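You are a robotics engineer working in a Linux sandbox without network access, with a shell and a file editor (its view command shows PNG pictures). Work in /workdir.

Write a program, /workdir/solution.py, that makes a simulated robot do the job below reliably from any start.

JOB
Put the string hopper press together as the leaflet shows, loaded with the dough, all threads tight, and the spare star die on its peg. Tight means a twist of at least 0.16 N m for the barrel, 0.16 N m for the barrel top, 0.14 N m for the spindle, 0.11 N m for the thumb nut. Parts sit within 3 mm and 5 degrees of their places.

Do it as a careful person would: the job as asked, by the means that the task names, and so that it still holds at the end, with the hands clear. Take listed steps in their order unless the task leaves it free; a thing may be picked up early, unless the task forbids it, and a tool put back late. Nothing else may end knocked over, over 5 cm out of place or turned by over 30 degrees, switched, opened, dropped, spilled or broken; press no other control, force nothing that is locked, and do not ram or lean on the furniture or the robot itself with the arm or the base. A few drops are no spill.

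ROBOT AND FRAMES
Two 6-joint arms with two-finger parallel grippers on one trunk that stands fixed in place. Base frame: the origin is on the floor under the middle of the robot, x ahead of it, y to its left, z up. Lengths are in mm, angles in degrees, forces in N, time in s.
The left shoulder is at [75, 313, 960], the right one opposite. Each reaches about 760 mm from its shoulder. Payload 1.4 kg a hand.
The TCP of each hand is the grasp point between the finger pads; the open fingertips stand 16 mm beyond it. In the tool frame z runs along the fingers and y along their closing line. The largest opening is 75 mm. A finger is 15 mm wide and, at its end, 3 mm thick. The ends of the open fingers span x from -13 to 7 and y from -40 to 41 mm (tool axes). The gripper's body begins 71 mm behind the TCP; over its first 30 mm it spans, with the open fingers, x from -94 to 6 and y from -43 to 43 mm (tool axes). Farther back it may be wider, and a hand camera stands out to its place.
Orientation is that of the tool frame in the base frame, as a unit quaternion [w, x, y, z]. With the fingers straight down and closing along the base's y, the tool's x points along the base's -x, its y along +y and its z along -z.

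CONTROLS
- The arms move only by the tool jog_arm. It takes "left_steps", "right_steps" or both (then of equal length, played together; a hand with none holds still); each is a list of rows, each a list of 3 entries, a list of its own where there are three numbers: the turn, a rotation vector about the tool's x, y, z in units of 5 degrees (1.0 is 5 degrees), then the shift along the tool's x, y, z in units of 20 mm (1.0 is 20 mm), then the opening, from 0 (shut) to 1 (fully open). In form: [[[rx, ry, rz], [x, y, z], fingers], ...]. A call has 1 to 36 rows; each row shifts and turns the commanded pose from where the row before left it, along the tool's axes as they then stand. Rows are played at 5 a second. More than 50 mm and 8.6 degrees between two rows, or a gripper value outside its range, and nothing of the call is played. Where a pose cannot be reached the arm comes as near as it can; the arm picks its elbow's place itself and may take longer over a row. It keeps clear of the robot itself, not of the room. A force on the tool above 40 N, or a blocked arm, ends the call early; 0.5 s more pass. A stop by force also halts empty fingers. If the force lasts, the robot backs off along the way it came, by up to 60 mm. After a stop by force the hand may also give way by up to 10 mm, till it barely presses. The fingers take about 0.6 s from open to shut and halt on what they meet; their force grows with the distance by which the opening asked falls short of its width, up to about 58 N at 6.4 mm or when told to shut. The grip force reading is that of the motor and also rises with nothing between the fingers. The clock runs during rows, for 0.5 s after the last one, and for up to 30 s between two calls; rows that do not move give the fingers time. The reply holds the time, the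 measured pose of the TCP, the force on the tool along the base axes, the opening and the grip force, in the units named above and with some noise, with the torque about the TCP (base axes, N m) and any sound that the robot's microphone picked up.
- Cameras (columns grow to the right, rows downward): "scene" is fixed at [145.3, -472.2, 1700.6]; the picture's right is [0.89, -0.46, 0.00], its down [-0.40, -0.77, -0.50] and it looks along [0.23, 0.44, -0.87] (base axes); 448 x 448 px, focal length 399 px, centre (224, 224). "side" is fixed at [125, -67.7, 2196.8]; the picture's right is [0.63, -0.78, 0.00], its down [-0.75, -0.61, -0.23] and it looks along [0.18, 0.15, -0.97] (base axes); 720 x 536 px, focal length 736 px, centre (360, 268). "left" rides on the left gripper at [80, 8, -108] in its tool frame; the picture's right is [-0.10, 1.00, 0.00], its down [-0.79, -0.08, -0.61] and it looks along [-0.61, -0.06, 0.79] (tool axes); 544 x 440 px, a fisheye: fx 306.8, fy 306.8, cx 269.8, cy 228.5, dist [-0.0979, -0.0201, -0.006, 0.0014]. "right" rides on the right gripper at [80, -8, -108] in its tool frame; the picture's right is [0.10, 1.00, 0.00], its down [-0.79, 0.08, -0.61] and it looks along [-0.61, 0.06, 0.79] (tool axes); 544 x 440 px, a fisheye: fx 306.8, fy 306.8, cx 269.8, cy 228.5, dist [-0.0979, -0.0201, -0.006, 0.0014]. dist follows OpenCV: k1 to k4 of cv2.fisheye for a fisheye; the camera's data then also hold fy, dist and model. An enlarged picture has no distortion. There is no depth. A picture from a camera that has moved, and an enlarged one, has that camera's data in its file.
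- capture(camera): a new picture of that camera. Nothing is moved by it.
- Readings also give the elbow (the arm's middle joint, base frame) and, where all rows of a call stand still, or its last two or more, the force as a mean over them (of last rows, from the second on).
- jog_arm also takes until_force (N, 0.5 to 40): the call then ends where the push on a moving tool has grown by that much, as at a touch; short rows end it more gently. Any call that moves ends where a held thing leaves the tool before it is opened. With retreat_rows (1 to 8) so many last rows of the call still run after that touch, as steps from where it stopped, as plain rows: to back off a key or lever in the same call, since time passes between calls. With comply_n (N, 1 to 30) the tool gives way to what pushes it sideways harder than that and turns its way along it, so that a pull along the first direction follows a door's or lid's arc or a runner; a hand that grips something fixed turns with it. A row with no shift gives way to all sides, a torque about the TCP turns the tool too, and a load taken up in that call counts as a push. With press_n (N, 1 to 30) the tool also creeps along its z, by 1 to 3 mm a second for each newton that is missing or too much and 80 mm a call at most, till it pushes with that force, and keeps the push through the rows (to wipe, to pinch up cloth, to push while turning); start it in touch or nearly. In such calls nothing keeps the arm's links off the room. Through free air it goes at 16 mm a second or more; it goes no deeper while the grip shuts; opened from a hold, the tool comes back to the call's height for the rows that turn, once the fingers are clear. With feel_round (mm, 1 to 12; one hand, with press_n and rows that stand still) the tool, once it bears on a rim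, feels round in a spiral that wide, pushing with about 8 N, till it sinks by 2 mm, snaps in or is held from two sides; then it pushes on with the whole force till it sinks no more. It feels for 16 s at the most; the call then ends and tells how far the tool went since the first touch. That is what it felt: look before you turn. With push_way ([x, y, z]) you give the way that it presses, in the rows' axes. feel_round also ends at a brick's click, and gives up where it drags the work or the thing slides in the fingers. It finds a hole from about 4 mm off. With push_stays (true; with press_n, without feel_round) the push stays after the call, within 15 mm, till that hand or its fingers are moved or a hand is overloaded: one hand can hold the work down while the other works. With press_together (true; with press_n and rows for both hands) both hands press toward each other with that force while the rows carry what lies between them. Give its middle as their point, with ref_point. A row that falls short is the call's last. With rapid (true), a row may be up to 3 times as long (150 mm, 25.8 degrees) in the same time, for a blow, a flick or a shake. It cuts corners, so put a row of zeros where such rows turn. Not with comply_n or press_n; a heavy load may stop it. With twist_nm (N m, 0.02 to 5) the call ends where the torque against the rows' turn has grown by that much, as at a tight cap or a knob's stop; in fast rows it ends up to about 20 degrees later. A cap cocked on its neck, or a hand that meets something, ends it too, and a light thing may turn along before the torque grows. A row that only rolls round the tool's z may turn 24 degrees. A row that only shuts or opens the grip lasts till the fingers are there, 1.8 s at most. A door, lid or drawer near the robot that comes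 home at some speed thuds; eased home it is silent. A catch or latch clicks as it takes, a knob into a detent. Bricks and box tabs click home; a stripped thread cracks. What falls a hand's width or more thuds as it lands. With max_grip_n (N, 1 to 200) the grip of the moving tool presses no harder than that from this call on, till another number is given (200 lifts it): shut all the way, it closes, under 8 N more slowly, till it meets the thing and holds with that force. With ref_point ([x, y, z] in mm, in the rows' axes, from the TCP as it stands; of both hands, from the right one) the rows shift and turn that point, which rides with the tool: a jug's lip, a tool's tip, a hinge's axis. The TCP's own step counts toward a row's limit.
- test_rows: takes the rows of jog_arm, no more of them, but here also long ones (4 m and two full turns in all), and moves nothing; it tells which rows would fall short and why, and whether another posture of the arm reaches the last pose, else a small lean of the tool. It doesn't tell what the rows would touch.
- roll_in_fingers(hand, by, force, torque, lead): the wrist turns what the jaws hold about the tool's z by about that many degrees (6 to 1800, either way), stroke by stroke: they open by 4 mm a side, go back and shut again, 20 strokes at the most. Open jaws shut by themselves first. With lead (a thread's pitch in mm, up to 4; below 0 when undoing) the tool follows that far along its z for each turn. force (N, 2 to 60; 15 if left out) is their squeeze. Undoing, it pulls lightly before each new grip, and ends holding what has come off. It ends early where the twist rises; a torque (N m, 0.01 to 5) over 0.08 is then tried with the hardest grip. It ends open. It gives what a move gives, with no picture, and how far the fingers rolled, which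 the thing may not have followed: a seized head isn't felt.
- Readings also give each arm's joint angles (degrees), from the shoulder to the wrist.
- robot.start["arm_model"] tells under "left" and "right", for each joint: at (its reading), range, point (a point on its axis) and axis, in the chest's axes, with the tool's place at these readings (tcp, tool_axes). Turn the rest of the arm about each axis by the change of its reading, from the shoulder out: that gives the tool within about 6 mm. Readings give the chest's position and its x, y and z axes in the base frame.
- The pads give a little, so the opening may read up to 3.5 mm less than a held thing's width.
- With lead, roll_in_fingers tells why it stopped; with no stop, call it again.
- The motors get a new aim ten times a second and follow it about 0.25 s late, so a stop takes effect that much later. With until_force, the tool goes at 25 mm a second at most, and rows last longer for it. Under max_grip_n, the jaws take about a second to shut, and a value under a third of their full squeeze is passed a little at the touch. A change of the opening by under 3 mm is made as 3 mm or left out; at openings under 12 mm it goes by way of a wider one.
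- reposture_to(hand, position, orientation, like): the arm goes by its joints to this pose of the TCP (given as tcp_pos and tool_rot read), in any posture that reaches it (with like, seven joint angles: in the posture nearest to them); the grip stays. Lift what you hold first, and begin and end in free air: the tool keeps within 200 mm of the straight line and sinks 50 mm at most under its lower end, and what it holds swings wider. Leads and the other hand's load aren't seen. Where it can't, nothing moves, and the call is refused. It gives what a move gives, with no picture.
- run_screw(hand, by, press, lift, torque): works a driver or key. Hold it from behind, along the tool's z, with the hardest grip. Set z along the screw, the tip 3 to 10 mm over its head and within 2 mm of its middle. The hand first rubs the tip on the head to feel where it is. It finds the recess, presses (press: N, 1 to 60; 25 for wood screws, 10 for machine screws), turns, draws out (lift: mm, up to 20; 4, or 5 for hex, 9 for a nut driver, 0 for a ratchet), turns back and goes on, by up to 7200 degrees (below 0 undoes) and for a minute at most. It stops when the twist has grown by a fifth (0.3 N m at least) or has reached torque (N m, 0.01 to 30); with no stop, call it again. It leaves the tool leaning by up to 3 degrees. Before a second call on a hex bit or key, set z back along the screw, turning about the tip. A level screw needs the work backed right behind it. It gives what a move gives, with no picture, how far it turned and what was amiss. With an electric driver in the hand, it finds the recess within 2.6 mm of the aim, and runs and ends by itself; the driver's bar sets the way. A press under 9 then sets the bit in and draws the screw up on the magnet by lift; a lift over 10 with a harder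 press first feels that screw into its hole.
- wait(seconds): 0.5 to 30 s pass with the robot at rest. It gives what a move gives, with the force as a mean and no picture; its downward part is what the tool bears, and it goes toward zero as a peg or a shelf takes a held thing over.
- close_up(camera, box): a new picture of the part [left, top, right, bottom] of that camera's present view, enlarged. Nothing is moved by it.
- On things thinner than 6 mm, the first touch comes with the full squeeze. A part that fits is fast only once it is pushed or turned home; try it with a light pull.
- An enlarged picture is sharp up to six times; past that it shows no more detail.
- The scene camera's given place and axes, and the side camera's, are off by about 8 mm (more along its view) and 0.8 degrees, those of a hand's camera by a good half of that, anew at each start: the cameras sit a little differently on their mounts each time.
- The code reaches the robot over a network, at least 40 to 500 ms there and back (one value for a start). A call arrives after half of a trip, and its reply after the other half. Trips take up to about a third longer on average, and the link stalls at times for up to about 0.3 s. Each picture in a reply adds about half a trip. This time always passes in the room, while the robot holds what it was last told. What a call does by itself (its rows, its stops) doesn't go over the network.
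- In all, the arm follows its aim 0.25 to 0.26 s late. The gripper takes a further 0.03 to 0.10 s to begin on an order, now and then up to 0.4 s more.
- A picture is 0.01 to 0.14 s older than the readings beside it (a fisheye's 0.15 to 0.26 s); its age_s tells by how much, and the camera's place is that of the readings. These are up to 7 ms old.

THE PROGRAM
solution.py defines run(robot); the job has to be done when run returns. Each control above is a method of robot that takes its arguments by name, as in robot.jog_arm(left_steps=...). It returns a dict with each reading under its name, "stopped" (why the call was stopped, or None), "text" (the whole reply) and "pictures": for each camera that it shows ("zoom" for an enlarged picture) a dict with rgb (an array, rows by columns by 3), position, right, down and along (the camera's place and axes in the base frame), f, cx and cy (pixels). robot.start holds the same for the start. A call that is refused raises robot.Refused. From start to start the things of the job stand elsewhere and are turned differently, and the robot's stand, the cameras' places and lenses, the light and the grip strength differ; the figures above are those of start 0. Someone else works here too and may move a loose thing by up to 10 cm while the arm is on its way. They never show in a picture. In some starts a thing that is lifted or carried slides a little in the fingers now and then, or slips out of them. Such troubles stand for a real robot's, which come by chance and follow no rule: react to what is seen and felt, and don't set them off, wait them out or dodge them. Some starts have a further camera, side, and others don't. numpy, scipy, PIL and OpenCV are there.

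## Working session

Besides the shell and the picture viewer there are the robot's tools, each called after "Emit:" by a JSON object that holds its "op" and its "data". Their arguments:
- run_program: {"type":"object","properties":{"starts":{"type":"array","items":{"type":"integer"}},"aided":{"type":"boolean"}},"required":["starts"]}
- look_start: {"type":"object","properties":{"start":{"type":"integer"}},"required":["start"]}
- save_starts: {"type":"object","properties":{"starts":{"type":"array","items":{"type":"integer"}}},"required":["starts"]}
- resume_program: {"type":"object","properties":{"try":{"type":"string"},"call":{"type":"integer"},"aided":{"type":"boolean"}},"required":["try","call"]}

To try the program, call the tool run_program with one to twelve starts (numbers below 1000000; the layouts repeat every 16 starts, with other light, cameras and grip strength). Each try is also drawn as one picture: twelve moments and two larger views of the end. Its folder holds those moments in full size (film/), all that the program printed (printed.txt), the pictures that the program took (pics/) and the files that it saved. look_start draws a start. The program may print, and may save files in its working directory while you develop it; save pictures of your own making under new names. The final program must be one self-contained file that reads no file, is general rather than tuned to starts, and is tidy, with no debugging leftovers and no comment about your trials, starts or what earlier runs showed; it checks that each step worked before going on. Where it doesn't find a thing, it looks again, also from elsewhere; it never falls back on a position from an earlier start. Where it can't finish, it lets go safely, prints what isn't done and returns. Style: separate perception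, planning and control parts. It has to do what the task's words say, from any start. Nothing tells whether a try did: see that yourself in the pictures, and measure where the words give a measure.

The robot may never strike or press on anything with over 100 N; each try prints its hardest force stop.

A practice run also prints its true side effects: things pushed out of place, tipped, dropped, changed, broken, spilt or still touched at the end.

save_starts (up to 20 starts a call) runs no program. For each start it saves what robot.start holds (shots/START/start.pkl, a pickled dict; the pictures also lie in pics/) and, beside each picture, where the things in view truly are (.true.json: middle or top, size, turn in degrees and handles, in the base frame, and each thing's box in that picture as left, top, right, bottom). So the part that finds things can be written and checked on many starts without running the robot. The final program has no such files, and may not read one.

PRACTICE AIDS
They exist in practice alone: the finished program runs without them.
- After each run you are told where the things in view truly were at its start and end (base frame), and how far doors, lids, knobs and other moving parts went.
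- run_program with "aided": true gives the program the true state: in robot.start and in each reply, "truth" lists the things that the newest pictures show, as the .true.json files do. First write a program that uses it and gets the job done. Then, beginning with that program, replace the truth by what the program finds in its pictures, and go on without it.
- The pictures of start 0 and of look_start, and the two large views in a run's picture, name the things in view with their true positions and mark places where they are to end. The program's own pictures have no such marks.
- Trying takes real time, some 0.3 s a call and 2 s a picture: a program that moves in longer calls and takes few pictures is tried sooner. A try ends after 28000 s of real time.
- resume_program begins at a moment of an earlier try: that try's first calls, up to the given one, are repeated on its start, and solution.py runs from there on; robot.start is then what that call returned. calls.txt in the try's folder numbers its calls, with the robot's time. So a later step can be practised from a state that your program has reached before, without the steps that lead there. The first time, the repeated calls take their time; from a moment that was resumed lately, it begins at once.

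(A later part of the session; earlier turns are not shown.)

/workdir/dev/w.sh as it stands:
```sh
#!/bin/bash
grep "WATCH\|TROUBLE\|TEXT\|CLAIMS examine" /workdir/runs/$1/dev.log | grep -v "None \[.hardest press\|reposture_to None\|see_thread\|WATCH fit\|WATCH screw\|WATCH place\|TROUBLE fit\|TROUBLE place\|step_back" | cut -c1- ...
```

Emit:
{"op": "run_program", "data": {"starts": [172,173,174,175,176,177,178,179,180,181,182,183], "aided": true}}

```text
start 172: the program ran to its end; ended at 1348 s after 725 calls; force stops 0; side effects: none; picture: runs/092_start172/film.png
truly, at the start (base frame, mm): press stand middle [497.0, 54.0, 761.0], turned 124.0 degrees; brass die middle [365.0, 255.0, 735.0], turned -90.0 degrees; star die middle [365.0, 360.0, 735.0], turned -90.0 degrees; dough roll middle [523.0, 376.0, 751.0], turned 178.0 degrees; piston middle [353.0, -154.0, 736.0], turned -93.0 degrees; cross handle middle [425.0, -208.0, 731.0], turned -93.0 degrees; barrel middle [508.0, -163.0, 765.0], turned -93.0 degrees; barrel top middle [485.0, 255.0, 742.0], turned -90.0 degrees; spindle middle [502.0, -268.0, 769.0], turned -93.0 degrees; thumb nut middle [347.0, -258.0, 736.0], turned -93.0 degrees; parts tray middle [424.0, -218.0, 733.0], turned -93.0 degrees; parts tray middle [430.0, 315.0, 727.0], turned -90.0 degrees
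truly, at the end (base frame, mm): press stand middle [363.0, 40.0, 761.0], turned 147.0 degrees; brass die middle [342.0, 54.0, 800.0], turned -122.0 degrees; star die middle [417.0, 6.0, 741.0], turned -141.0 degrees; dough roll middle [344.0, 53.0, 829.0], turned 129.0 degrees; piston middle [341.0, 54.0, 868.0], turned -68.0 degrees; cross handle middle [342.0, 54.0, 961.0], turned -170.0 degrees; barrel middle [342.0, 54.0, 831.0], turned 3.0 degrees; barrel top middle [342.0, 54.0, 880.0], turned -64.0 degrees; spindle middle [342.0, 54.0, 927.0], turned 9.0 degrees; thumb nut middle [342.0, 54.0, 974.0], turned -8.0 degrees; parts tray middle [430.0, 315.0, 727.0], turned -90.0 degrees; parts tray middle [424.0, -218.0, 733.0], turned -93.0 degrees; yellow t-shirt middle [482.0, 650.0, 742.0], its own corners (two of the hem, then the upper outer ends) [[431.0, 627.0, 723.0], [486.0, 656.0, 722.0], [515.0, 588.0, 721.0], [438.0, 765.0, 721.0]], the middle of its top edge [528.0, 685.0, 722.0], 22% lying open
The press is together, and the star die is on its peg.
calls 725 real 2309s

start 173: the program ran to its end; ended at 1429 s after 672 calls; force stops 0; side effects: none; picture: runs/092_start173/film.png
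truly, at the start (base frame, mm): press stand middle [530.0, -40.0, 761.0], turned 172.0 degrees; brass die middle [370.0, 173.0, 735.0], turned -92.0 degrees; star die middle [374.0, 278.0, 735.0], turned -92.0 degrees; dough roll middle [471.0, 287.0, 751.0], turned -19.0 degrees; piston middle [332.0, -216.0, 736.0], turned -92.0 degrees; cross handle middle [405.0, -269.0, 731.0], turned -92.0 degrees; barrel middle [487.0, -222.0, 765.0], turned -92.0 degrees; barrel top middle [543.0, 153.0, 742.0], turned -124.0 degrees; spindle middle [483.0, -327.0, 769.0], turned -92.0 degrees; thumb nut middle [328.0, -321.0, 736.0], turned -92.0 degrees; parts tray middle [405.0, -279.0, 733.0], turned -92.0 degrees; parts tray middle [437.0, 231.0, 727.0], turned -92.0 degrees
truly, at the end (base frame, mm): press stand middle [367.0, -38.0, 761.0], turned 175.0 degrees; brass die middle [342.0, -36.0, 800.0], turned -120.0 degrees; star die middle [431.0, -43.0, 741.0], turned -131.0 degrees; dough roll middle [343.0, -38.0, 829.0], turned -68.0 degrees; piston middle [341.0, -35.0, 868.0], turned -66.0 degrees; cross handle middle [342.0, -36.0, 961.0], turned -167.0 degrees; barrel middle [342.0, -36.0, 831.0], turned 0.0 degrees; barrel top middle [342.0, -36.0, 880.0], turned -103.0 degrees; spindle middle [342.0, -36.0, 927.0], turned 12.0 degrees; thumb nut middle [342.0, -36.0, 974.0], turned -3.0 degrees; parts tray middle [405.0, -279.0, 733.0], turned -92.0 degrees; yellow t-shirt middle [482.0, 550.0, 742.0], its own corners (two of the hem, then the upper outer ends) [[431.0, 527.0, 723.0], [486.0, 556.0, 722.0], [515.0, 488.0, 721.0], [438.0, 665.0, 721.0]], the middle of its top edge [527.0, 585.0, 722.0], 22% lying open; parts tray middle [437.0, 231.0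, 727.0], turned -92.0 degrees
The press is together, and the star die is on its peg.
calls 672 real 2423s

start 174: the program ran to its end; ended at 1462 s after 774 calls; force stops 0; side effects: none; picture: runs/092_start174/film.png
truly, at the start (base frame, mm): press stand middle [543.0, 121.0, 761.0], turned -176.0 degrees; brass die middle [439.0, 294.0, 735.0], turned -88.0 degrees; star die middle [435.0, 399.0, 735.0], turned -88.0 degrees; dough roll middle [508.0, 376.0, 751.0], turned 164.0 degrees; piston middle [398.0, -116.0, 736.0], turned -89.0 degrees; cross handle middle [474.0, -165.0, 731.0], turned -89.0 degrees; barrel middle [553.0, -114.0, 765.0], turned -89.0 degrees; barrel top middle [586.0, 316.0, 742.0], turned 177.0 degrees; spindle middle [555.0, -219.0, 769.0], turned -89.0 degrees; thumb nut middle [400.0, -221.0, 736.0], turned -89.0 degrees; parts tray middle [502.0, 357.0, 727.0], turned -88.0 degrees; parts tray middle [474.0, -175.0, 733.0], turned -89.0 degrees
truly, at the end (base frame, mm): press stand middle [397.0, 55.0, 761.0], turned -166.0 degrees; brass die middle [373.0, 49.0, 800.0], turned -126.0 degrees; star die middle [459.0, 72.0, 741.0], turned -118.0 degrees; dough roll middle [374.0, 51.0, 829.0], turned 112.0 degrees; piston middle [373.0, 49.0, 868.0], turned -69.0 degrees; cross handle middle [372.0, 49.0, 961.0], turned 83.0 degrees; barrel middle [373.0, 49.0, 831.0], turned 1.0 degrees; barrel top middle [373.0, 49.0, 880.0], turned -162.0 degrees; spindle middle [373.0, 49.0, 927.0], turned -5.0 degrees; thumb nut middle [373.0, 49.0, 974.0], turned -8.0 degrees; parts tray middle [502.0, 357.0, 727.0], turned -88.0 degrees; parts tray middle [474.0, -175.0, 733.0], turned -89.0 degrees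; yellow t-shirt middle [532.0, 700.0, 742.0], its own corners (two of the hem, then the upper outer ends) [[481.0, 676.0, 723.0], [536.0, 706.0, 722.0], [565.0, 638.0, 721.0], [488.0, 815.0, 721.0]], the middle of its top edge [578.0, 735.0, 722.0], 22% lying open
Attempt 1 to fit the cross handle failed: the cross handle lies the other way up.
Attempt 2 to fit the cross handle failed: the cross handle lies the other way up.
The press is together, and the star die is on its peg.
calls 774 real 2352s

start 175: the program ran to its end; ended at 1884 s after 1124 calls; force stops 0; side effects: none; picture: runs/092_start175/film.png
truly, at the start (base frame, mm): press stand middle [529.0, 29.0, 761.0], turned 8.0 degrees; brass die middle [357.0, 268.0, 735.0], turned -89.0 degrees; star die middle [355.0, 373.0, 735.0], turned -89.0 degrees; dough roll middle [465.0, 353.0, 751.0], turned 18.0 degrees; piston middle [339.0, -168.0, 736.0], turned -86.0 degrees; cross handle middle [417.0, -212.0, 731.0], turned -86.0 degrees; barrel middle [494.0, -157.0, 765.0], turned -86.0 degrees; barrel top middle [477.0, 270.0, 742.0], turned -89.0 degrees; spindle middle [501.0, -262.0, 769.0], turned -86.0 degrees; thumb nut middle [346.0, -272.0, 736.0], turned -86.0 degrees; parts tray middle [418.0, -222.0, 733.0], turned -86.0 degrees; parts tray middle [421.0, 329.0, 727.0], turned -89.0 degrees
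truly, at the end (base frame, mm): press stand middle [368.0, 0.0, 761.0], turned 4.0 degrees; brass die middle [392.0, 2.0, 800.0], turned -125.0 degrees; star die middle [303.0, -4.0, 741.0], turned 113.0 degrees; dough roll middle [391.0, 1.0, 829.0], turned -33.0 degrees; piston middle [392.0, 2.0, 868.0], turned -68.0 degrees; cross handle middle [480.0, -267.0, 731.0], turned -90.0 degrees; barrel middle [393.0, 2.0, 831.0], turned 2.0 degrees; barrel top middle [393.0, 2.0, 880.0], turned -69.0 degrees; spindle middle [393.0, 2.0, 927.0], turned 36.0 degrees; thumb nut middle [349.0, -272.0, 736.0], turned -86.0 degrees; parts tray middle [421.0, 329.0, 727.0], turned -89.0 degrees; parts tray middle [420.0, -222.0, 733.0], turned -86.0 degrees; yellow t-shirt middle [482.0, 650.0, 742.0], its own corners (two of the hem, then the upper outer ends) [[431.0, 627.0, 723.0], [486.0, 656.0, 722.0], [515.0, 588.0, 721.0], [438.0, 765.0, 721.0]], the middle of its top edge [528.0, 685.0, 722.0], 22% lying open
Attempt 1 to fit the spindle failed: a move was stopped: stopped in row 6 (right hand): the held thing left the tool; the commanded pose is now the measured one.
Attempt 1 to fit the cross handle failed: the cross handle is not as it was.
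Attempt 2 to fit the cross handle failed: the fingers did not close on the cross handle.
Attempt 3 to fit the cross handle failed: the fingers did not close on the cross handle.
Attempt 4 to fit the cross handle failed: the fingers did not close on the cross handle.
Attempt 5 to fit the cross handle failed: the fingers did not close on the cross handle.
Attempt 6 to fit the cross handle failed: the fingers did not close on the cross handle.
Attempt 7 to fit the cross handle failed: the fingers did not close on the cross handle.
Attempt 8 to fit the cross handle failed: the fingers did not close on the cross handle.
Attempt 9 to fit the cross handle failed: the fingers did not close on the cross handle.
Attempt 10 to fit the cross handle failed: the fingers did not close on the cross handle.
Attempt 11 to fit the cross handle failed: the fingers did not close on the cross handle.
Attempt 12 to fit the cross handle failed: the fingers did not close on the cross handle.
Attempt 13 to fit the cross handle failed: the fingers did not close on the cross handle.
Attempt 14 to fit the cross handle failed: the fingers did not close on the cross handle.
Stopped: it was not possible to fit the cross handle. Not done: cross handle, thumb nut
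calls 1124 real 2810s

start 176: the program ran to its end; ended at 1297 s after 698 calls; force stops 0; side effects: none; picture: runs/092_start176/film.png
truly, at the start (base frame, mm): press stand middle [520.0, 114.0, 761.0], turned 172.0 degrees; brass die middle [444.0, 320.0, 735.0], turned -93.0 degrees; star die middle [449.0, 424.0, 735.0], turned -93.0 degrees; dough roll middle [569.0, 418.0, 751.0], turned -93.0 degrees; piston middle [403.0, -112.0, 736.0], turned -83.0 degrees; cross handle middle [483.0, -152.0, 731.0], turned -83.0 degrees; barrel middle [556.0, -93.0, 765.0], turned -83.0 degrees; barrel top middle [590.0, 335.0, 742.0], turned -64.0 degrees; spindle middle [569.0, -197.0, 769.0], turned -83.0 degrees; thumb nut middle [416.0, -216.0, 736.0], turned -83.0 degrees; parts tray middle [512.0, 376.0, 727.0], turned -93.0 degrees; parts tray middle [484.0, -162.0, 733.0], turned -83.0 degrees
truly, at the end (base frame, mm): press stand middle [412.0, 74.0, 761.0], turned 174.0 degrees; brass die middle [387.0, 77.0, 800.0], turned -103.0 degrees; star die middle [475.0, 69.0, 741.0], turned -141.0 degrees; dough roll middle [388.0, 75.0, 829.0], turned -142.0 degrees; piston middle [388.0, 78.0, 868.0], turned -60.0 degrees; cross handle middle [387.0, 77.0, 961.0], turned -120.0 degrees; barrel middle [387.0, 77.0, 831.0], turned 3.0 degrees; barrel top middle [387.0, 77.0, 880.0], turned -46.0 degrees; spindle middle [387.0, 77.0, 927.0], turned -30.0 degrees; thumb nut middle [387.0, 77.0, 974.0], turned -19.0 degrees; parts tray middle [512.0, 376.0, 727.0], turned -93.0 degrees; parts tray middle [484.0, -162.0, 733.0], turned -83.0 degrees; yellow t-shirt middle [532.0, 700.0, 742.0], its own corners (two of the hem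, then the upper outer ends) [[481.0, 676.0, 723.0], [536.0, 706.0, 722.0], [565.0, 638.0, 721.0], [488.0, 815.0, 721.0]], the middle of its top edge [578.0, 735.0, 722.0], 22% lying open
Attempt 1 to fit the brass die failed: a move was stopped: stopped in row 6 (left hand): the held thing left the tool; the commanded pose is now the measured one.
The press is together, and the star die is on its peg.
calls 698 real 2109s

start 177: the program ran to its end; ended at 1468 s after 733 calls; force stops 0; side effects: none; picture: runs/092_start177/film.png
truly, at the start (base frame, mm): press stand middle [513.0, 50.0, 761.0], turned -79.0 degrees; brass die middle [312.0, 243.0, 735.0], turned -87.0 degrees; star die middle [307.0, 348.0, 735.0], turned -87.0 degrees; dough roll middle [386.0, 327.0, 751.0], turned -103.0 degrees; piston middle [303.0, -156.0, 736.0], turned -88.0 degrees; cross handle middle [380.0, -203.0, 731.0], turned -88.0 degrees; barrel middle [457.0, -150.0, 765.0], turned -88.0 degrees; barrel top middle [432.0, 233.0, 742.0], turned 72.0 degrees; spindle middle [462.0, -255.0, 769.0], turned -88.0 degrees; thumb nut middle [307.0, -261.0, 736.0], turned -88.0 degrees; parts tray middle [380.0, -213.0, 733.0], turned -88.0 degrees; parts tray middle [374.0, 306.0, 727.0], turned -87.0 degrees; leaflet middle [720.0, 109.0, 853.0], turned -92.0 degrees
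truly, at the end (base frame, mm): press stand middle [338.0, 37.0, 761.0], turned -89.0 degrees; brass die middle [338.0, 12.0, 800.0], turned -120.0 degrees; star die middle [336.0, 101.0, 741.0], turned -43.0 degrees; dough roll middle [338.0, 13.0, 829.0], turned -154.0 degrees; piston middle [339.0, 12.0, 868.0], turned -70.0 degrees; cross handle middle [338.0, 12.0, 961.0], turned -170.0 degrees; barrel middle [338.0, 12.0, 831.0], turned 2.0 degrees; barrel top middle [338.0, 12.0, 880.0], turned 96.0 degrees; spindle middle [338.0, 12.0, 927.0], turned 14.0 degrees; thumb nut middle [338.0, 12.0, 974.0], turned -27.0 degrees; parts tray middle [374.0, 306.0, 727.0], turned -87.0 degrees; parts tray middle [380.0, -213.0, 733.0], turned -88.0 degrees; yellow t-shirt middle [432.0, 650.0, 742.0], its own corners (two of the hem, then the upper outer ends) [[381.0, 627.0, 723.0], [436.0, 656.0, 722.0], [465.0, 588.0, 721.0], [388.0, 765.0, 721.0]], the middle of its top edge [478.0, 685.0, 722.0], 22% lying open
The press is together, and the star die is on its peg.
calls 733 real 2432s

start 178: the program ran to its end; ended at 1478 s after 869 calls; force stops 0; side effects: none; picture: runs/092_start178/film.png
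truly, at the start (base frame, mm): press stand middle [490.0, 51.0, 761.0], turned 75.0 degrees; brass die middle [410.0, 252.0, 735.0], turned -91.0 degrees; star die middle [411.0, 357.0, 735.0], turned -91.0 degrees; dough roll middle [603.0, 370.0, 751.0], turned 15.0 degrees; piston middle [386.0, -156.0, 736.0], turned -92.0 degrees; cross handle middle [459.0, -208.0, 731.0], turned -92.0 degrees; barrel middle [541.0, -160.0, 765.0], turned -92.0 degrees; barrel top middle [563.0, 277.0, 742.0], turned 123.0 degrees; spindle middle [538.0, -265.0, 769.0], turned -92.0 degrees; thumb nut middle [383.0, -260.0, 736.0], turned -92.0 degrees; parts tray middle [476.0, 311.0, 727.0], turned -91.0 degrees; parts tray middle [459.0, -218.0, 733.0], turned -92.0 degrees
truly, at the end (base frame, mm): press stand middle [383.0, 39.0, 761.0], turned 75.0 degrees; brass die middle [389.0, 63.0, 800.0], turned -120.0 degrees; star die middle [365.0, -22.0, 741.0], turned -165.0 degrees; dough roll middle [391.0, 63.0, 829.0], turned -29.0 degrees; piston middle [390.0, 63.0, 868.0], turned -66.0 degrees; cross handle middle [390.0, 63.0, 961.0], turned -105.0 degrees; barrel middle [389.0, 63.0, 831.0], turned 2.0 degrees; barrel top middle [389.0, 63.0, 880.0], turned 146.0 degrees; spindle middle [389.0, 63.0, 927.0], turned -15.0 degrees; thumb nut middle [389.0, 63.0, 974.0], turned -89.0 degrees; parts tray middle [476.0, 311.0, 727.0], turned -91.0 degrees; parts tray middle [459.0, -218.0, 733.0], turned -92.0 degrees; yellow t-shirt middle [532.0, 650.0, 742.0], its own corners (two of the hem, then the upper outer ends) [[481.0, 626.0, 723.0], [536.0, 656.0, 722.0], [565.0, 588.0, 721.0], [488.0, 765.0, 721.0]], the middle of its top edge [578.0, 685.0, 722.0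], 22% lying open
The press is together, and the star die is on its peg.
calls 869 real 2514s

start 179: the program ran to its end; ended at 2198 s after 988 calls; force stops 0; side effects: none; picture: runs/092_start179/film.png
truly, at the start (base frame, mm): press stand middle [533.0, 50.0, 761.0], turned -33.0 degrees; brass die middle [496.0, 263.0, 735.0], turned -86.0 degrees; star die middle [488.0, 367.0, 735.0], turned -86.0 degrees; dough roll middle [564.0, 280.0, 751.0], turned -79.0 degrees; piston middle [434.0, -164.0, 736.0], turned -88.0 degrees; cross handle middle [511.0, -210.0, 731.0], turned -88.0 degrees; barrel middle [589.0, -157.0, 765.0], turned -88.0 degrees; barrel top middle [652.0, 296.0, 742.0], turned -42.0 degrees; spindle middle [594.0, -262.0, 769.0], turned -88.0 degrees; thumb nut middle [439.0, -269.0, 736.0], turned -88.0 degrees; yellow t-shirt middle [582.0, 650.0, 742.0], its own corners (two of the hem, then the upper outer ends) [[531.0, 626.0, 723.0], [586.0, 656.0, 722.0], [615.0, 588.0, 721.0], [538.0, 765.0, 721.0]], the middle of its top edge [628.0, 685.0, 722.0], 22% lying open; parts tray middle [556.0, 328.0, 727.0], turned -86.0 degrees
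truly, at the end (base frame, mm): press stand middle [460.0, 28.0, 761.0], turned -38.0 degrees; brass die middle [480.0, 13.0, 800.0], turned -115.0 degrees; star die middle [410.0, 68.0, 741.0], turned -128.0 degrees; dough roll middle [479.0, 13.0, 829.0], turned 100.0 degrees; piston middle [481.0, 13.0, 868.0], turned -72.0 degrees; cross handle middle [480.0, 12.0, 961.0], turned -114.0 degrees; barrel middle [480.0, 12.0, 831.0], turned -29.0 degrees; barrel top middle [480.0, 12.0, 880.0], turned -36.0 degrees; spindle middle [480.0, 12.0, 927.0], turned -29.0 degrees; thumb nut middle [480.0, 12.0, 974.0], turned -33.0 degrees; parts tray middle [556.0, 327.0, 727.0], turned -86.0 degrees; parts tray middle [512.0, -220.0, 733.0], turned -88.0 degrees; yellow t-shirt middle [582.0, 650.0, 742.0], its own corners (two of the hem, then the upper outer ends) [[531.0, 626.0, 723.0], [586.0, 656.0, 722.0], [615.0, 588.0, 721.0], [538.0, 765.0, 721.0]], the middle of its top edge [628.0, 685.0, 722.0], 22% lying open
Attempt 1 to fit the dough failed: the dough is not as it was.
Attempt 2 to fit the dough failed: a move was stopped: stopped in row 8 (left hand): the held thing left the tool; the commanded pose is now the measured one.
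The press is together, and the star die is on its peg.
calls 988 real 3335s

start 180: the program ran to its end; ended at 1269 s after 665 calls; force stops 0; side effects: none; picture: runs/092_start180/film.png
truly, at the start (base frame, mm): press stand middle [437.0, 146.0, 761.0], turned 25.0 degrees; brass die middle [367.0, 351.0, 735.0], turned -89.0 degrees; star die middle [366.0, 456.0, 735.0], turned -89.0 degrees; dough roll middle [430.0, 410.0, 751.0], turned -108.0 degrees; piston middle [365.0, -53.0, 736.0], turned -90.0 degrees; cross handle middle [440.0, -104.0, 731.0], turned -90.0 degrees; barrel middle [520.0, -54.0, 765.0], turned -90.0 degrees; barrel top middle [526.0, 357.0, 742.0], turned -63.0 degrees; spindle middle [519.0, -159.0, 769.0], turned -90.0 degrees; thumb nut middle [364.0, -158.0, 736.0], turned -90.0 degrees; parts tray middle [431.0, 412.0, 727.0], turned -89.0 degrees; parts tray middle [439.0, -114.0, 733.0], turned -90.0 degrees
truly, at the end (base frame, mm): press stand middle [370.0, 135.0, 761.0], turned 33.0 degrees; brass die middle [391.0, 148.0, 800.0], turned -156.0 degrees; star die middle [316.0, 100.0, 741.0], turned 171.0 degrees; dough roll middle [390.0, 149.0, 829.0], turned -151.0 degrees; piston middle [391.0, 148.0, 868.0], turned -66.0 degrees; cross handle middle [391.0, 148.0, 961.0], turned -39.0 degrees; barrel middle [391.0, 148.0, 831.0], turned -18.0 degrees; barrel top middle [391.0, 148.0, 880.0], turned -34.0 degrees; spindle middle [391.0, 148.0, 927.0], turned -37.0 degrees; thumb nut middle [391.0, 148.0, 974.0], turned -7.0 degrees; parts tray middle [431.0, 412.0, 727.0], turned -89.0 degrees; parts tray middle [439.0, -114.0, 733.0], turned -90.0 degrees; yellow t-shirt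 middle [482.0, 750.0, 742.0], its own corners (two of the hem, then the upper outer ends) [[431.0, 727.0, 723.0], [486.0, 756.0, 722.0], [515.0, 688.0, 721.0], [438.0, 865.0, 721.0]], the middle of its top edge [528.0, 785.0, 722.0], 22% lying open
The press is together, and the star die is on its peg.
calls 665 real 2216s

start 181: the program ran to its end; ended at 1386 s after 704 calls; force stops 0; side effects: none; picture: runs/092_start181/film.png
truly, at the start (base frame, mm): press stand middle [537.0, -7.0, 761.0], turned -98.0 degrees; brass die middle [412.0, 218.0, 735.0], turned -96.0 degrees; star die middle [422.0, 322.0, 735.0], turned -96.0 degrees; dough roll middle [499.0, 330.0, 751.0], turned -174.0 degrees; piston middle [385.0, -200.0, 736.0], turned -89.0 degrees; cross handle middle [461.0, -248.0, 731.0], turned -89.0 degrees; barrel middle [539.0, -196.0, 765.0], turned -89.0 degrees; barrel top middle [482.0, 238.0, 742.0], turned -94.0 degrees; spindle middle [542.0, -301.0, 769.0], turned -89.0 degrees; thumb nut middle [387.0, -305.0, 736.0], turned -89.0 degrees; parts tray middle [482.0, 271.0, 727.0], turned -96.0 degrees; parts tray middle [461.0, -258.0, 733.0], turned -89.0 degrees
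truly, at the end (base frame, mm): press stand middle [380.0, -16.0, 761.0], turned -95.0 degrees; brass die middle [377.0, -41.0, 800.0], turned -130.0 degrees; star die middle [385.0, 47.0, 741.0], turned 177.0 degrees; dough roll middle [376.0, -40.0, 829.0], turned 140.0 degrees; piston middle [378.0, -41.0, 868.0], turned -67.0 degrees; cross handle middle [377.0, -42.0, 961.0], turned -178.0 degrees; barrel middle [377.0, -41.0, 831.0], turned -5.0 degrees; barrel top middle [377.0, -41.0, 880.0], turned -77.0 degrees; spindle middle [377.0, -41.0, 927.0], turned 2.0 degrees; thumb nut middle [377.0, -41.0, 974.0], turned 5.0 degrees; parts tray middle [482.0, 271.0, 727.0], turned -96.0 degrees; parts tray middle [461.0, -258.0, 733.0], turned -89.0 degrees; yellow t-shirt middle [532.0, 600.0, 742.0], its own corners (two of the hem, then the upper outer ends) [[481.0, 576.0, 723.0], [536.0, 606.0, 722.0], [565.0, 538.0, 721.0], [488.0, 715.0, 721.0]], the middle of its top edge [578.0, 635.0, 722.0], 22% lying open
Attempt 1 to fit the dough failed: the dough is not as it was.
The press is together, and the star die is on its peg.
calls 704 real 2316s

start 182: the program ran to its end; ended at 1462 s after 748 calls; force stops 0; side effects: none; picture: runs/092_start182/film.png
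truly, at the start (base frame, mm): press stand middle [500.0, 110.0, 761.0], turned 93.0 degrees; brass die middle [412.0, 320.0, 735.0], turned -89.0 degrees; star die middle [411.0, 425.0, 735.0], turned -89.0 degrees; dough roll middle [561.0, 414.0, 751.0], turned -116.0 degrees; piston middle [393.0, -106.0, 736.0], turned -88.0 degrees; cross handle middle [469.0, -153.0, 731.0], turned -88.0 degrees; barrel middle [547.0, -101.0, 765.0], turned -88.0 degrees; barrel top middle [514.0, 323.0, 742.0], turned -18.0 degrees; spindle middle [550.0, -206.0, 769.0], turned -88.0 degrees; thumb nut middle [395.0, -211.0, 736.0], turned -88.0 degrees; parts tray middle [477.0, 381.0, 727.0], turned -89.0 degrees; parts tray middle [469.0, -163.0, 733.0], turned -88.0 degrees; yellow t-shirt middle [532.0, 700.0, 742.0], its own corners (two of the hem, then the upper outer ends) [[481.0, 676.0, 723.0], [536.0, 706.0, 722.0], [565.0, 638.0, 721.0], [488.0, 815.0, 721.0]], the middle of its top edge [578.0, 735.0, 722.0], 22% lying open
truly, at the end (base frame, mm): press stand middle [383.0, 84.0, 761.0], turned 103.0 degrees; brass die middle [377.0, 108.0, 800.0], turned -122.0 degrees; star die middle [397.0, 22.0, 741.0], turned -146.0 degrees; dough roll middle [378.0, 106.0, 829.0], turned -160.0 degrees; piston middle [378.0, 107.0, 868.0], turned -70.0 degrees; cross handle middle [377.0, 108.0, 961.0], turned -122.0 degrees; barrel middle [377.0, 108.0, 831.0], turned -29.0 degrees; barrel top middle [377.0, 108.0, 880.0], turned 6.0 degrees; spindle middle [377.0, 108.0, 927.0], turned -30.0 degrees; thumb nut middle [377.0, 108.0, 974.0], turned -34.0 degrees; parts tray middle [477.0, 381.0, 727.0], turned -89.0 degrees; parts tray middle [469.0, -163.0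, 733.0], turned -88.0 degrees; yellow t-shirt middle [532.0, 700.0, 742.0], its own corners (two of the hem, then the upper outer ends) [[481.0, 676.0, 723.0], [536.0, 706.0, 722.0], [565.0, 638.0, 721.0], [488.0, 815.0, 721.0]], the middle of its top edge [578.0, 735.0, 722.0], 22% lying open
The press is together, and the star die is on its peg.
calls 748 real 2438s

start 183: the program ran to its end; ended at 1318 s after 707 calls; force stops 0; side effects: none; picture: runs/092_start183/film.png
truly, at the start (base frame, mm): press stand middle [548.0, -3.0, 761.0], turned 130.0 degrees; brass die middle [441.0, 221.0, 735.0], turned -94.0 degrees; star die middle [449.0, 326.0, 735.0], turned -94.0 degrees; dough roll middle [569.0, 316.0, 751.0], turned -94.0 degrees; piston middle [403.0, -216.0, 736.0], turned -89.0 degrees; cross handle middle [479.0, -264.0, 731.0], turned -89.0 degrees; barrel middle [558.0, -213.0, 765.0], turned -89.0 degrees; barrel top middle [588.0, 246.0, 742.0], turned -8.0 degrees; spindle middle [560.0, -318.0, 769.0], turned -89.0 degrees; thumb nut middle [405.0, -321.0, 736.0], turned -89.0 degrees; parts tray middle [479.0, -274.0, 733.0], turned -89.0 degrees; parts tray middle [511.0, 276.0, 727.0], turned -94.0 degrees; yellow t-shirt middle [532.0, 600.0, 742.0], its own corners (two of the hem, then the upper outer ends) [[481.0, 576.0, 723.0], [536.0, 606.0, 722.0], [565.0, 538.0, 721.0], [488.0, 715.0, 721.0]], the middle of its top edge [578.0, 635.0, 722.0], 22% lying open
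truly, at the end (base frame, mm): press stand middle [413.0, -4.0, 761.0], turned 140.0 degrees; brass die middle [394.0, 12.0, 800.0], turned -123.0 degrees; star die middle [462.0, -45.0, 741.0], turned -158.0 degrees; dough roll middle [396.0, 12.0, 829.0], turned -138.0 degrees; piston middle [394.0, 13.0, 868.0], turned -60.0 degrees; cross handle middle [394.0, 12.0, 961.0], turned -94.0 degrees; barrel middle [394.0, 12.0, 831.0], turned 4.0 degrees; barrel top middle [394.0, 12.0, 880.0], turned 4.0 degrees; spindle middle [394.0, 12.0, 927.0], turned -1.0 degrees; thumb nut middle [394.0, 12.0, 974.0], turned -11.0 degrees; parts tray middle [479.0, -274.0, 733.0], turned -89.0 degrees; parts tray middle [511.0, 276.0, 727.0], turned -94.0 degrees; yellow t-shirt middle [532.0, 600.0, 742.0], its own corners (two of the hem, then the upper outer ends) [[481.0, 576.0, 723.0], [536.0, 606.0, 722.0], [565.0, 538.0, 721.0], [488.0, 715.0, 721.0]], the middle of its top edge [578.0, 635.0, 722.0], 22% lying open
The press is together, and the star die is on its peg.
calls 707 real 2255s
```

```bash
cd /workdir; dev/w.sh 092_start175 200 | sed -n '/WATCH fit barrel top/,$p' | cut -c1-200 | head -50; echo; dev/w.sh 092_start174 200 | sed -n '/WATCH fit spindle/,$p' | head -20
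```

```text
(no output)
```

```bash
cd /workdir; cat dev/w.sh; grep -E "WATCH|TROUBLE|CLAIMS" runs/092_start175/dev.log | grep -v -E "see_thread|tighten" | awk -F'[][]' '$2>430' | cut -c1-200 | head -50; echo; grep -E "WATCH|TROUBLE|CLAIMS" runs/092_start174/dev.log | grep -E "handle" | cut -c1-220 | head -20
```

```text
#!/bin/bash
grep "WATCH\|TROUBLE\|TEXT\|CLAIMS examine" /workdir/runs/$1/dev.log | grep -v "None \[.hardest press\|reposture_to None\|see_thread\|WATCH fit\|WATCH screw\|WATCH place\|TROUBLE fit\|TROUBLE place\|step_back" | cut -c1-${2:-140}
[436] WATCH put_in spindle  off [0. 0.] z 174 yaw 38 tilt 0 stand [393.   2.] 4 
[438] WATCH start_thread spindle  off [0. 0.] z 173 yaw -96 tilt 0 stand [393.   2.] 4 1.1247114202313744
[440] WATCH place spindle est z 172.9 off [-1.  0.] z 173 yaw -96 tilt 0 stand [393.   2.] 4 
[532] WATCH confirm spindle est z 162.0 off [0. 0.] z 162 yaw 32 tilt 0 stand [393.   2.] 4 
[534] WATCH screw_home spindle est z 162.0 off [0. 0.] z 162 yaw 32 tilt 0 stand [393.   2.] 4 
[534] WATCH fit spindle est z 162.0 off [0. 0.] z 162 yaw 32 tilt 0 stand [393.   2.] 4 
[553] TROUBLE take cross handle the cross handle is not as it was ([477.0, -268.0, 731.0], [724.0, 739.0], -90.0, 0)
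[553] TROUBLE fit cross handle the cross handle is not as it was ([477.0, -268.0, 731.0], [724.0, 739.0], -90.0, 0)
[556] WATCH step_back None  None 
[559] CLAIMS thumb nut 0.84(18) cross handle 0.82(88)
[559] WATCH locate cross handle  off [  84. -270.] z 4 yaw -94 tilt 0 stand [393.   2.] 4 
[599] TROUBLE take cross handle the fingers did not close on the cross handle ([478.0, -268.0, 731.0], [724.0, 739.0], -90.0, 0)
[599] TROUBLE fit cross handle the fingers did not close on the cross handle ([478.0, -268.0, 731.0], [724.0, 739.0], -90.0, 0)
[602] WATCH step_back None  None 
[643] TROUBLE take cross handle the fingers did not close on the cross handle ([478.0, -268.0, 731.0], [724.0, 739.0], -90.0, 0)
[643] TROUBLE fit cross handle the fingers did not close on the cross handle ([478.0, -268.0, 731.0], [724.0, 739.0], -90.0, 0)
[646] WATCH step_back None  None 
[685] TROUBLE take cross handle the fingers did not close on the cross handle ([479.0, -268.0, 731.0], [724.0, 739.0], -90.0, 0)
[685] TROUBLE fit cross handle the fingers did not close on the cross handle ([479.0, -268.0, 731.0], [724.0, 739.0], -90.0, 0)
[688] WATCH step_back None  None 
[728] TROUBLE take cross handle the fingers did not close on the cross handle ([479.0, -268.0, 731.0], [724.0, 739.0], -90.0, 0)
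[728] TROUBLE fit cross handle the fingers did not close on the cross handle ([479.0, -268.0, 731.0], [724.0, 739.0], -90.0, 0)
[731] WATCH step_back None  None 
[770] TROUBLE take cross handle the fingers did not close on the cross handle ([479.0, -268.0, 731.0], [724.0, 739.0], -90.0, 0)
[770] TROUBLE fit cross handle the fingers did not close on the cross handle ([479.0, -268.0, 731.0], [724.0, 739.0], -90.0, 0)
[773] WATCH step_back None  None 
[811] TROUBLE take cross handle the fingers did not close on the cross handle ([479.0, -268.0, 731.0], [724.0, 739.0], -90.0, 0)
[811] TROUBLE fit cross handle the fingers did not close on the cross handle ([479.0, -268.0, 731.0], [724.0, 739.0], -90.0, 0)
[814] WATCH step_back None  None 
[855] TROUBLE take cross handle the fingers did not close on the cross handle ([479.0, -268.0, 731.0], [724.0, 739.0], -90.0, 0)
[855] TROUBLE fit cross handle the fingers did not close on the cross handle ([479.0, -268.0, 731.0], [724.0, 739.0], -90.0, 0)
[858] WATCH step_back None  None 
[897] TROUBLE take cross handle the fingers did not close on the cross handle ([479.0, -268.0, 731.0], [724.0, 739.0], -90.0, 0)
[897] TROUBLE fit cross handle the fingers did not close on the cross handle ([479.0, -268.0, 731.0], [724.0, 739.0], -90.0, 0)
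[900] WATCH step_back None  None 
[939] TROUBLE take cross handle the fingers did not close on the cross handle ([479.0, -268.0, 731.0], [724.0, 739.0], -90.0, 0)
[939] TROUBLE fit cross handle the fingers did not close on the cross handle ([479.0, -268.0, 731.0], [724.0, 739.0], -90.0, 0)
[942] WATCH step_back None  None 
[981] TROUBLE take cross handle the fingers did not close on the cross handle ([480.0, -268.0, 731.0], [724.0, 739.0], -90.0, 0)
[981] TROUBLE fit cross handle the fingers did not close on the cross handle ([480.0, -268.0, 731.0], [724.0, 739.0], -90.0, 0)
[984] WATCH step_back None  None 
[1025] TROUBLE take cross handle the fingers did not close on the cross handle ([480.0, -268.0, 731.0], [724.0, 739.0], -90.0, 0)
[1025] TROUBLE fit cross handle the fingers did not close on the cross handle ([480.0, -268.0, 731.0], [724.0, 739.0], -90.0, 0)
[1028] WATCH step_back None  None 
[1068] TROUBLE take cross handle the fingers did not close on the cross handle ([480.0, -267.0, 731.0], [724.0, 739.0], -90.0, 0)
[1068] TROUBLE fit cross handle the fingers did not close on the cross handle ([480.0, -267.0, 731.0], [724.0, 739.0], -90.0, 0)
[1071] WATCH step_back None  None 
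[1119] TROUBLE take cross handle the fingers did not close on the cross handle ([480.0, -267.0, 731.0], [724.0, 739.0], -90.0, 0)
[1119] TROUBLE fit cross handle the fingers did not close on the cross handle ([480.0, -267.0, 731.0], [724.0, 739.0], -90.0, 0)
[1122] WATCH step_back None  None 

[52] CLAIMS star die 0.70(3) brass die 0.89(3) barrel 0.79(6) dough 0.59(5) piston 0.93(6) barrel top 0.77(4) spindle 0.70(6) cross handle 0.76(6) thumb nut 0.81(5)
[496] TROUBLE take cross handle the cross handle lies the other way up ([478.0, -235.0, 731.0], [724.0, 739.0], -90.0, 0)
[496] TROUBLE fit cross handle the cross handle lies the other way up ([478.0, -235.0, 731.0], [724.0, 739.0], -90.0, 0)
[499] WATCH plan_righting cross handle right lean -179 grasp 80 45 release [549. -70. 730.] -110 -60 left -74
[502] TROUBLE take cross handle the cross handle lies the other way up ([478.0, -235.0, 731.0], [724.0, 739.0], -90.0, 0)
[502] TROUBLE fit cross handle the cross handle lies the other way up ([478.0, -235.0, 731.0], [724.0, 739.0], -90.0, 0)
[516] WATCH take cross handle  off [ 101. -284.] z 18 yaw 77 tilt 1 stand [373.  49.] -166 
[520] WATCH bring cross handle  off [ 2. -1.] z 264 yaw -108 tilt 0 stand [373.  49.] -166 86.50000030082235
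[612] WATCH put_in cross handle  off [0. 1.] z 235 yaw -111 tilt 1 stand [373.  49.] -166 
[614] WATCH place cross handle est z 234.0 off [-1.  0.] z 234 yaw -111 tilt 0 stand [373.  49.] -166 
[615] WATCH confirm cross handle est z 234.0 off [-1.  0.] z 234 yaw -111 tilt 0 stand [373.  49.] -166 
[615] WATCH fit cross handle est z 234.0 off [-1.  0.] z 234 yaw -111 tilt 0 stand [373.  49.] -166 
```

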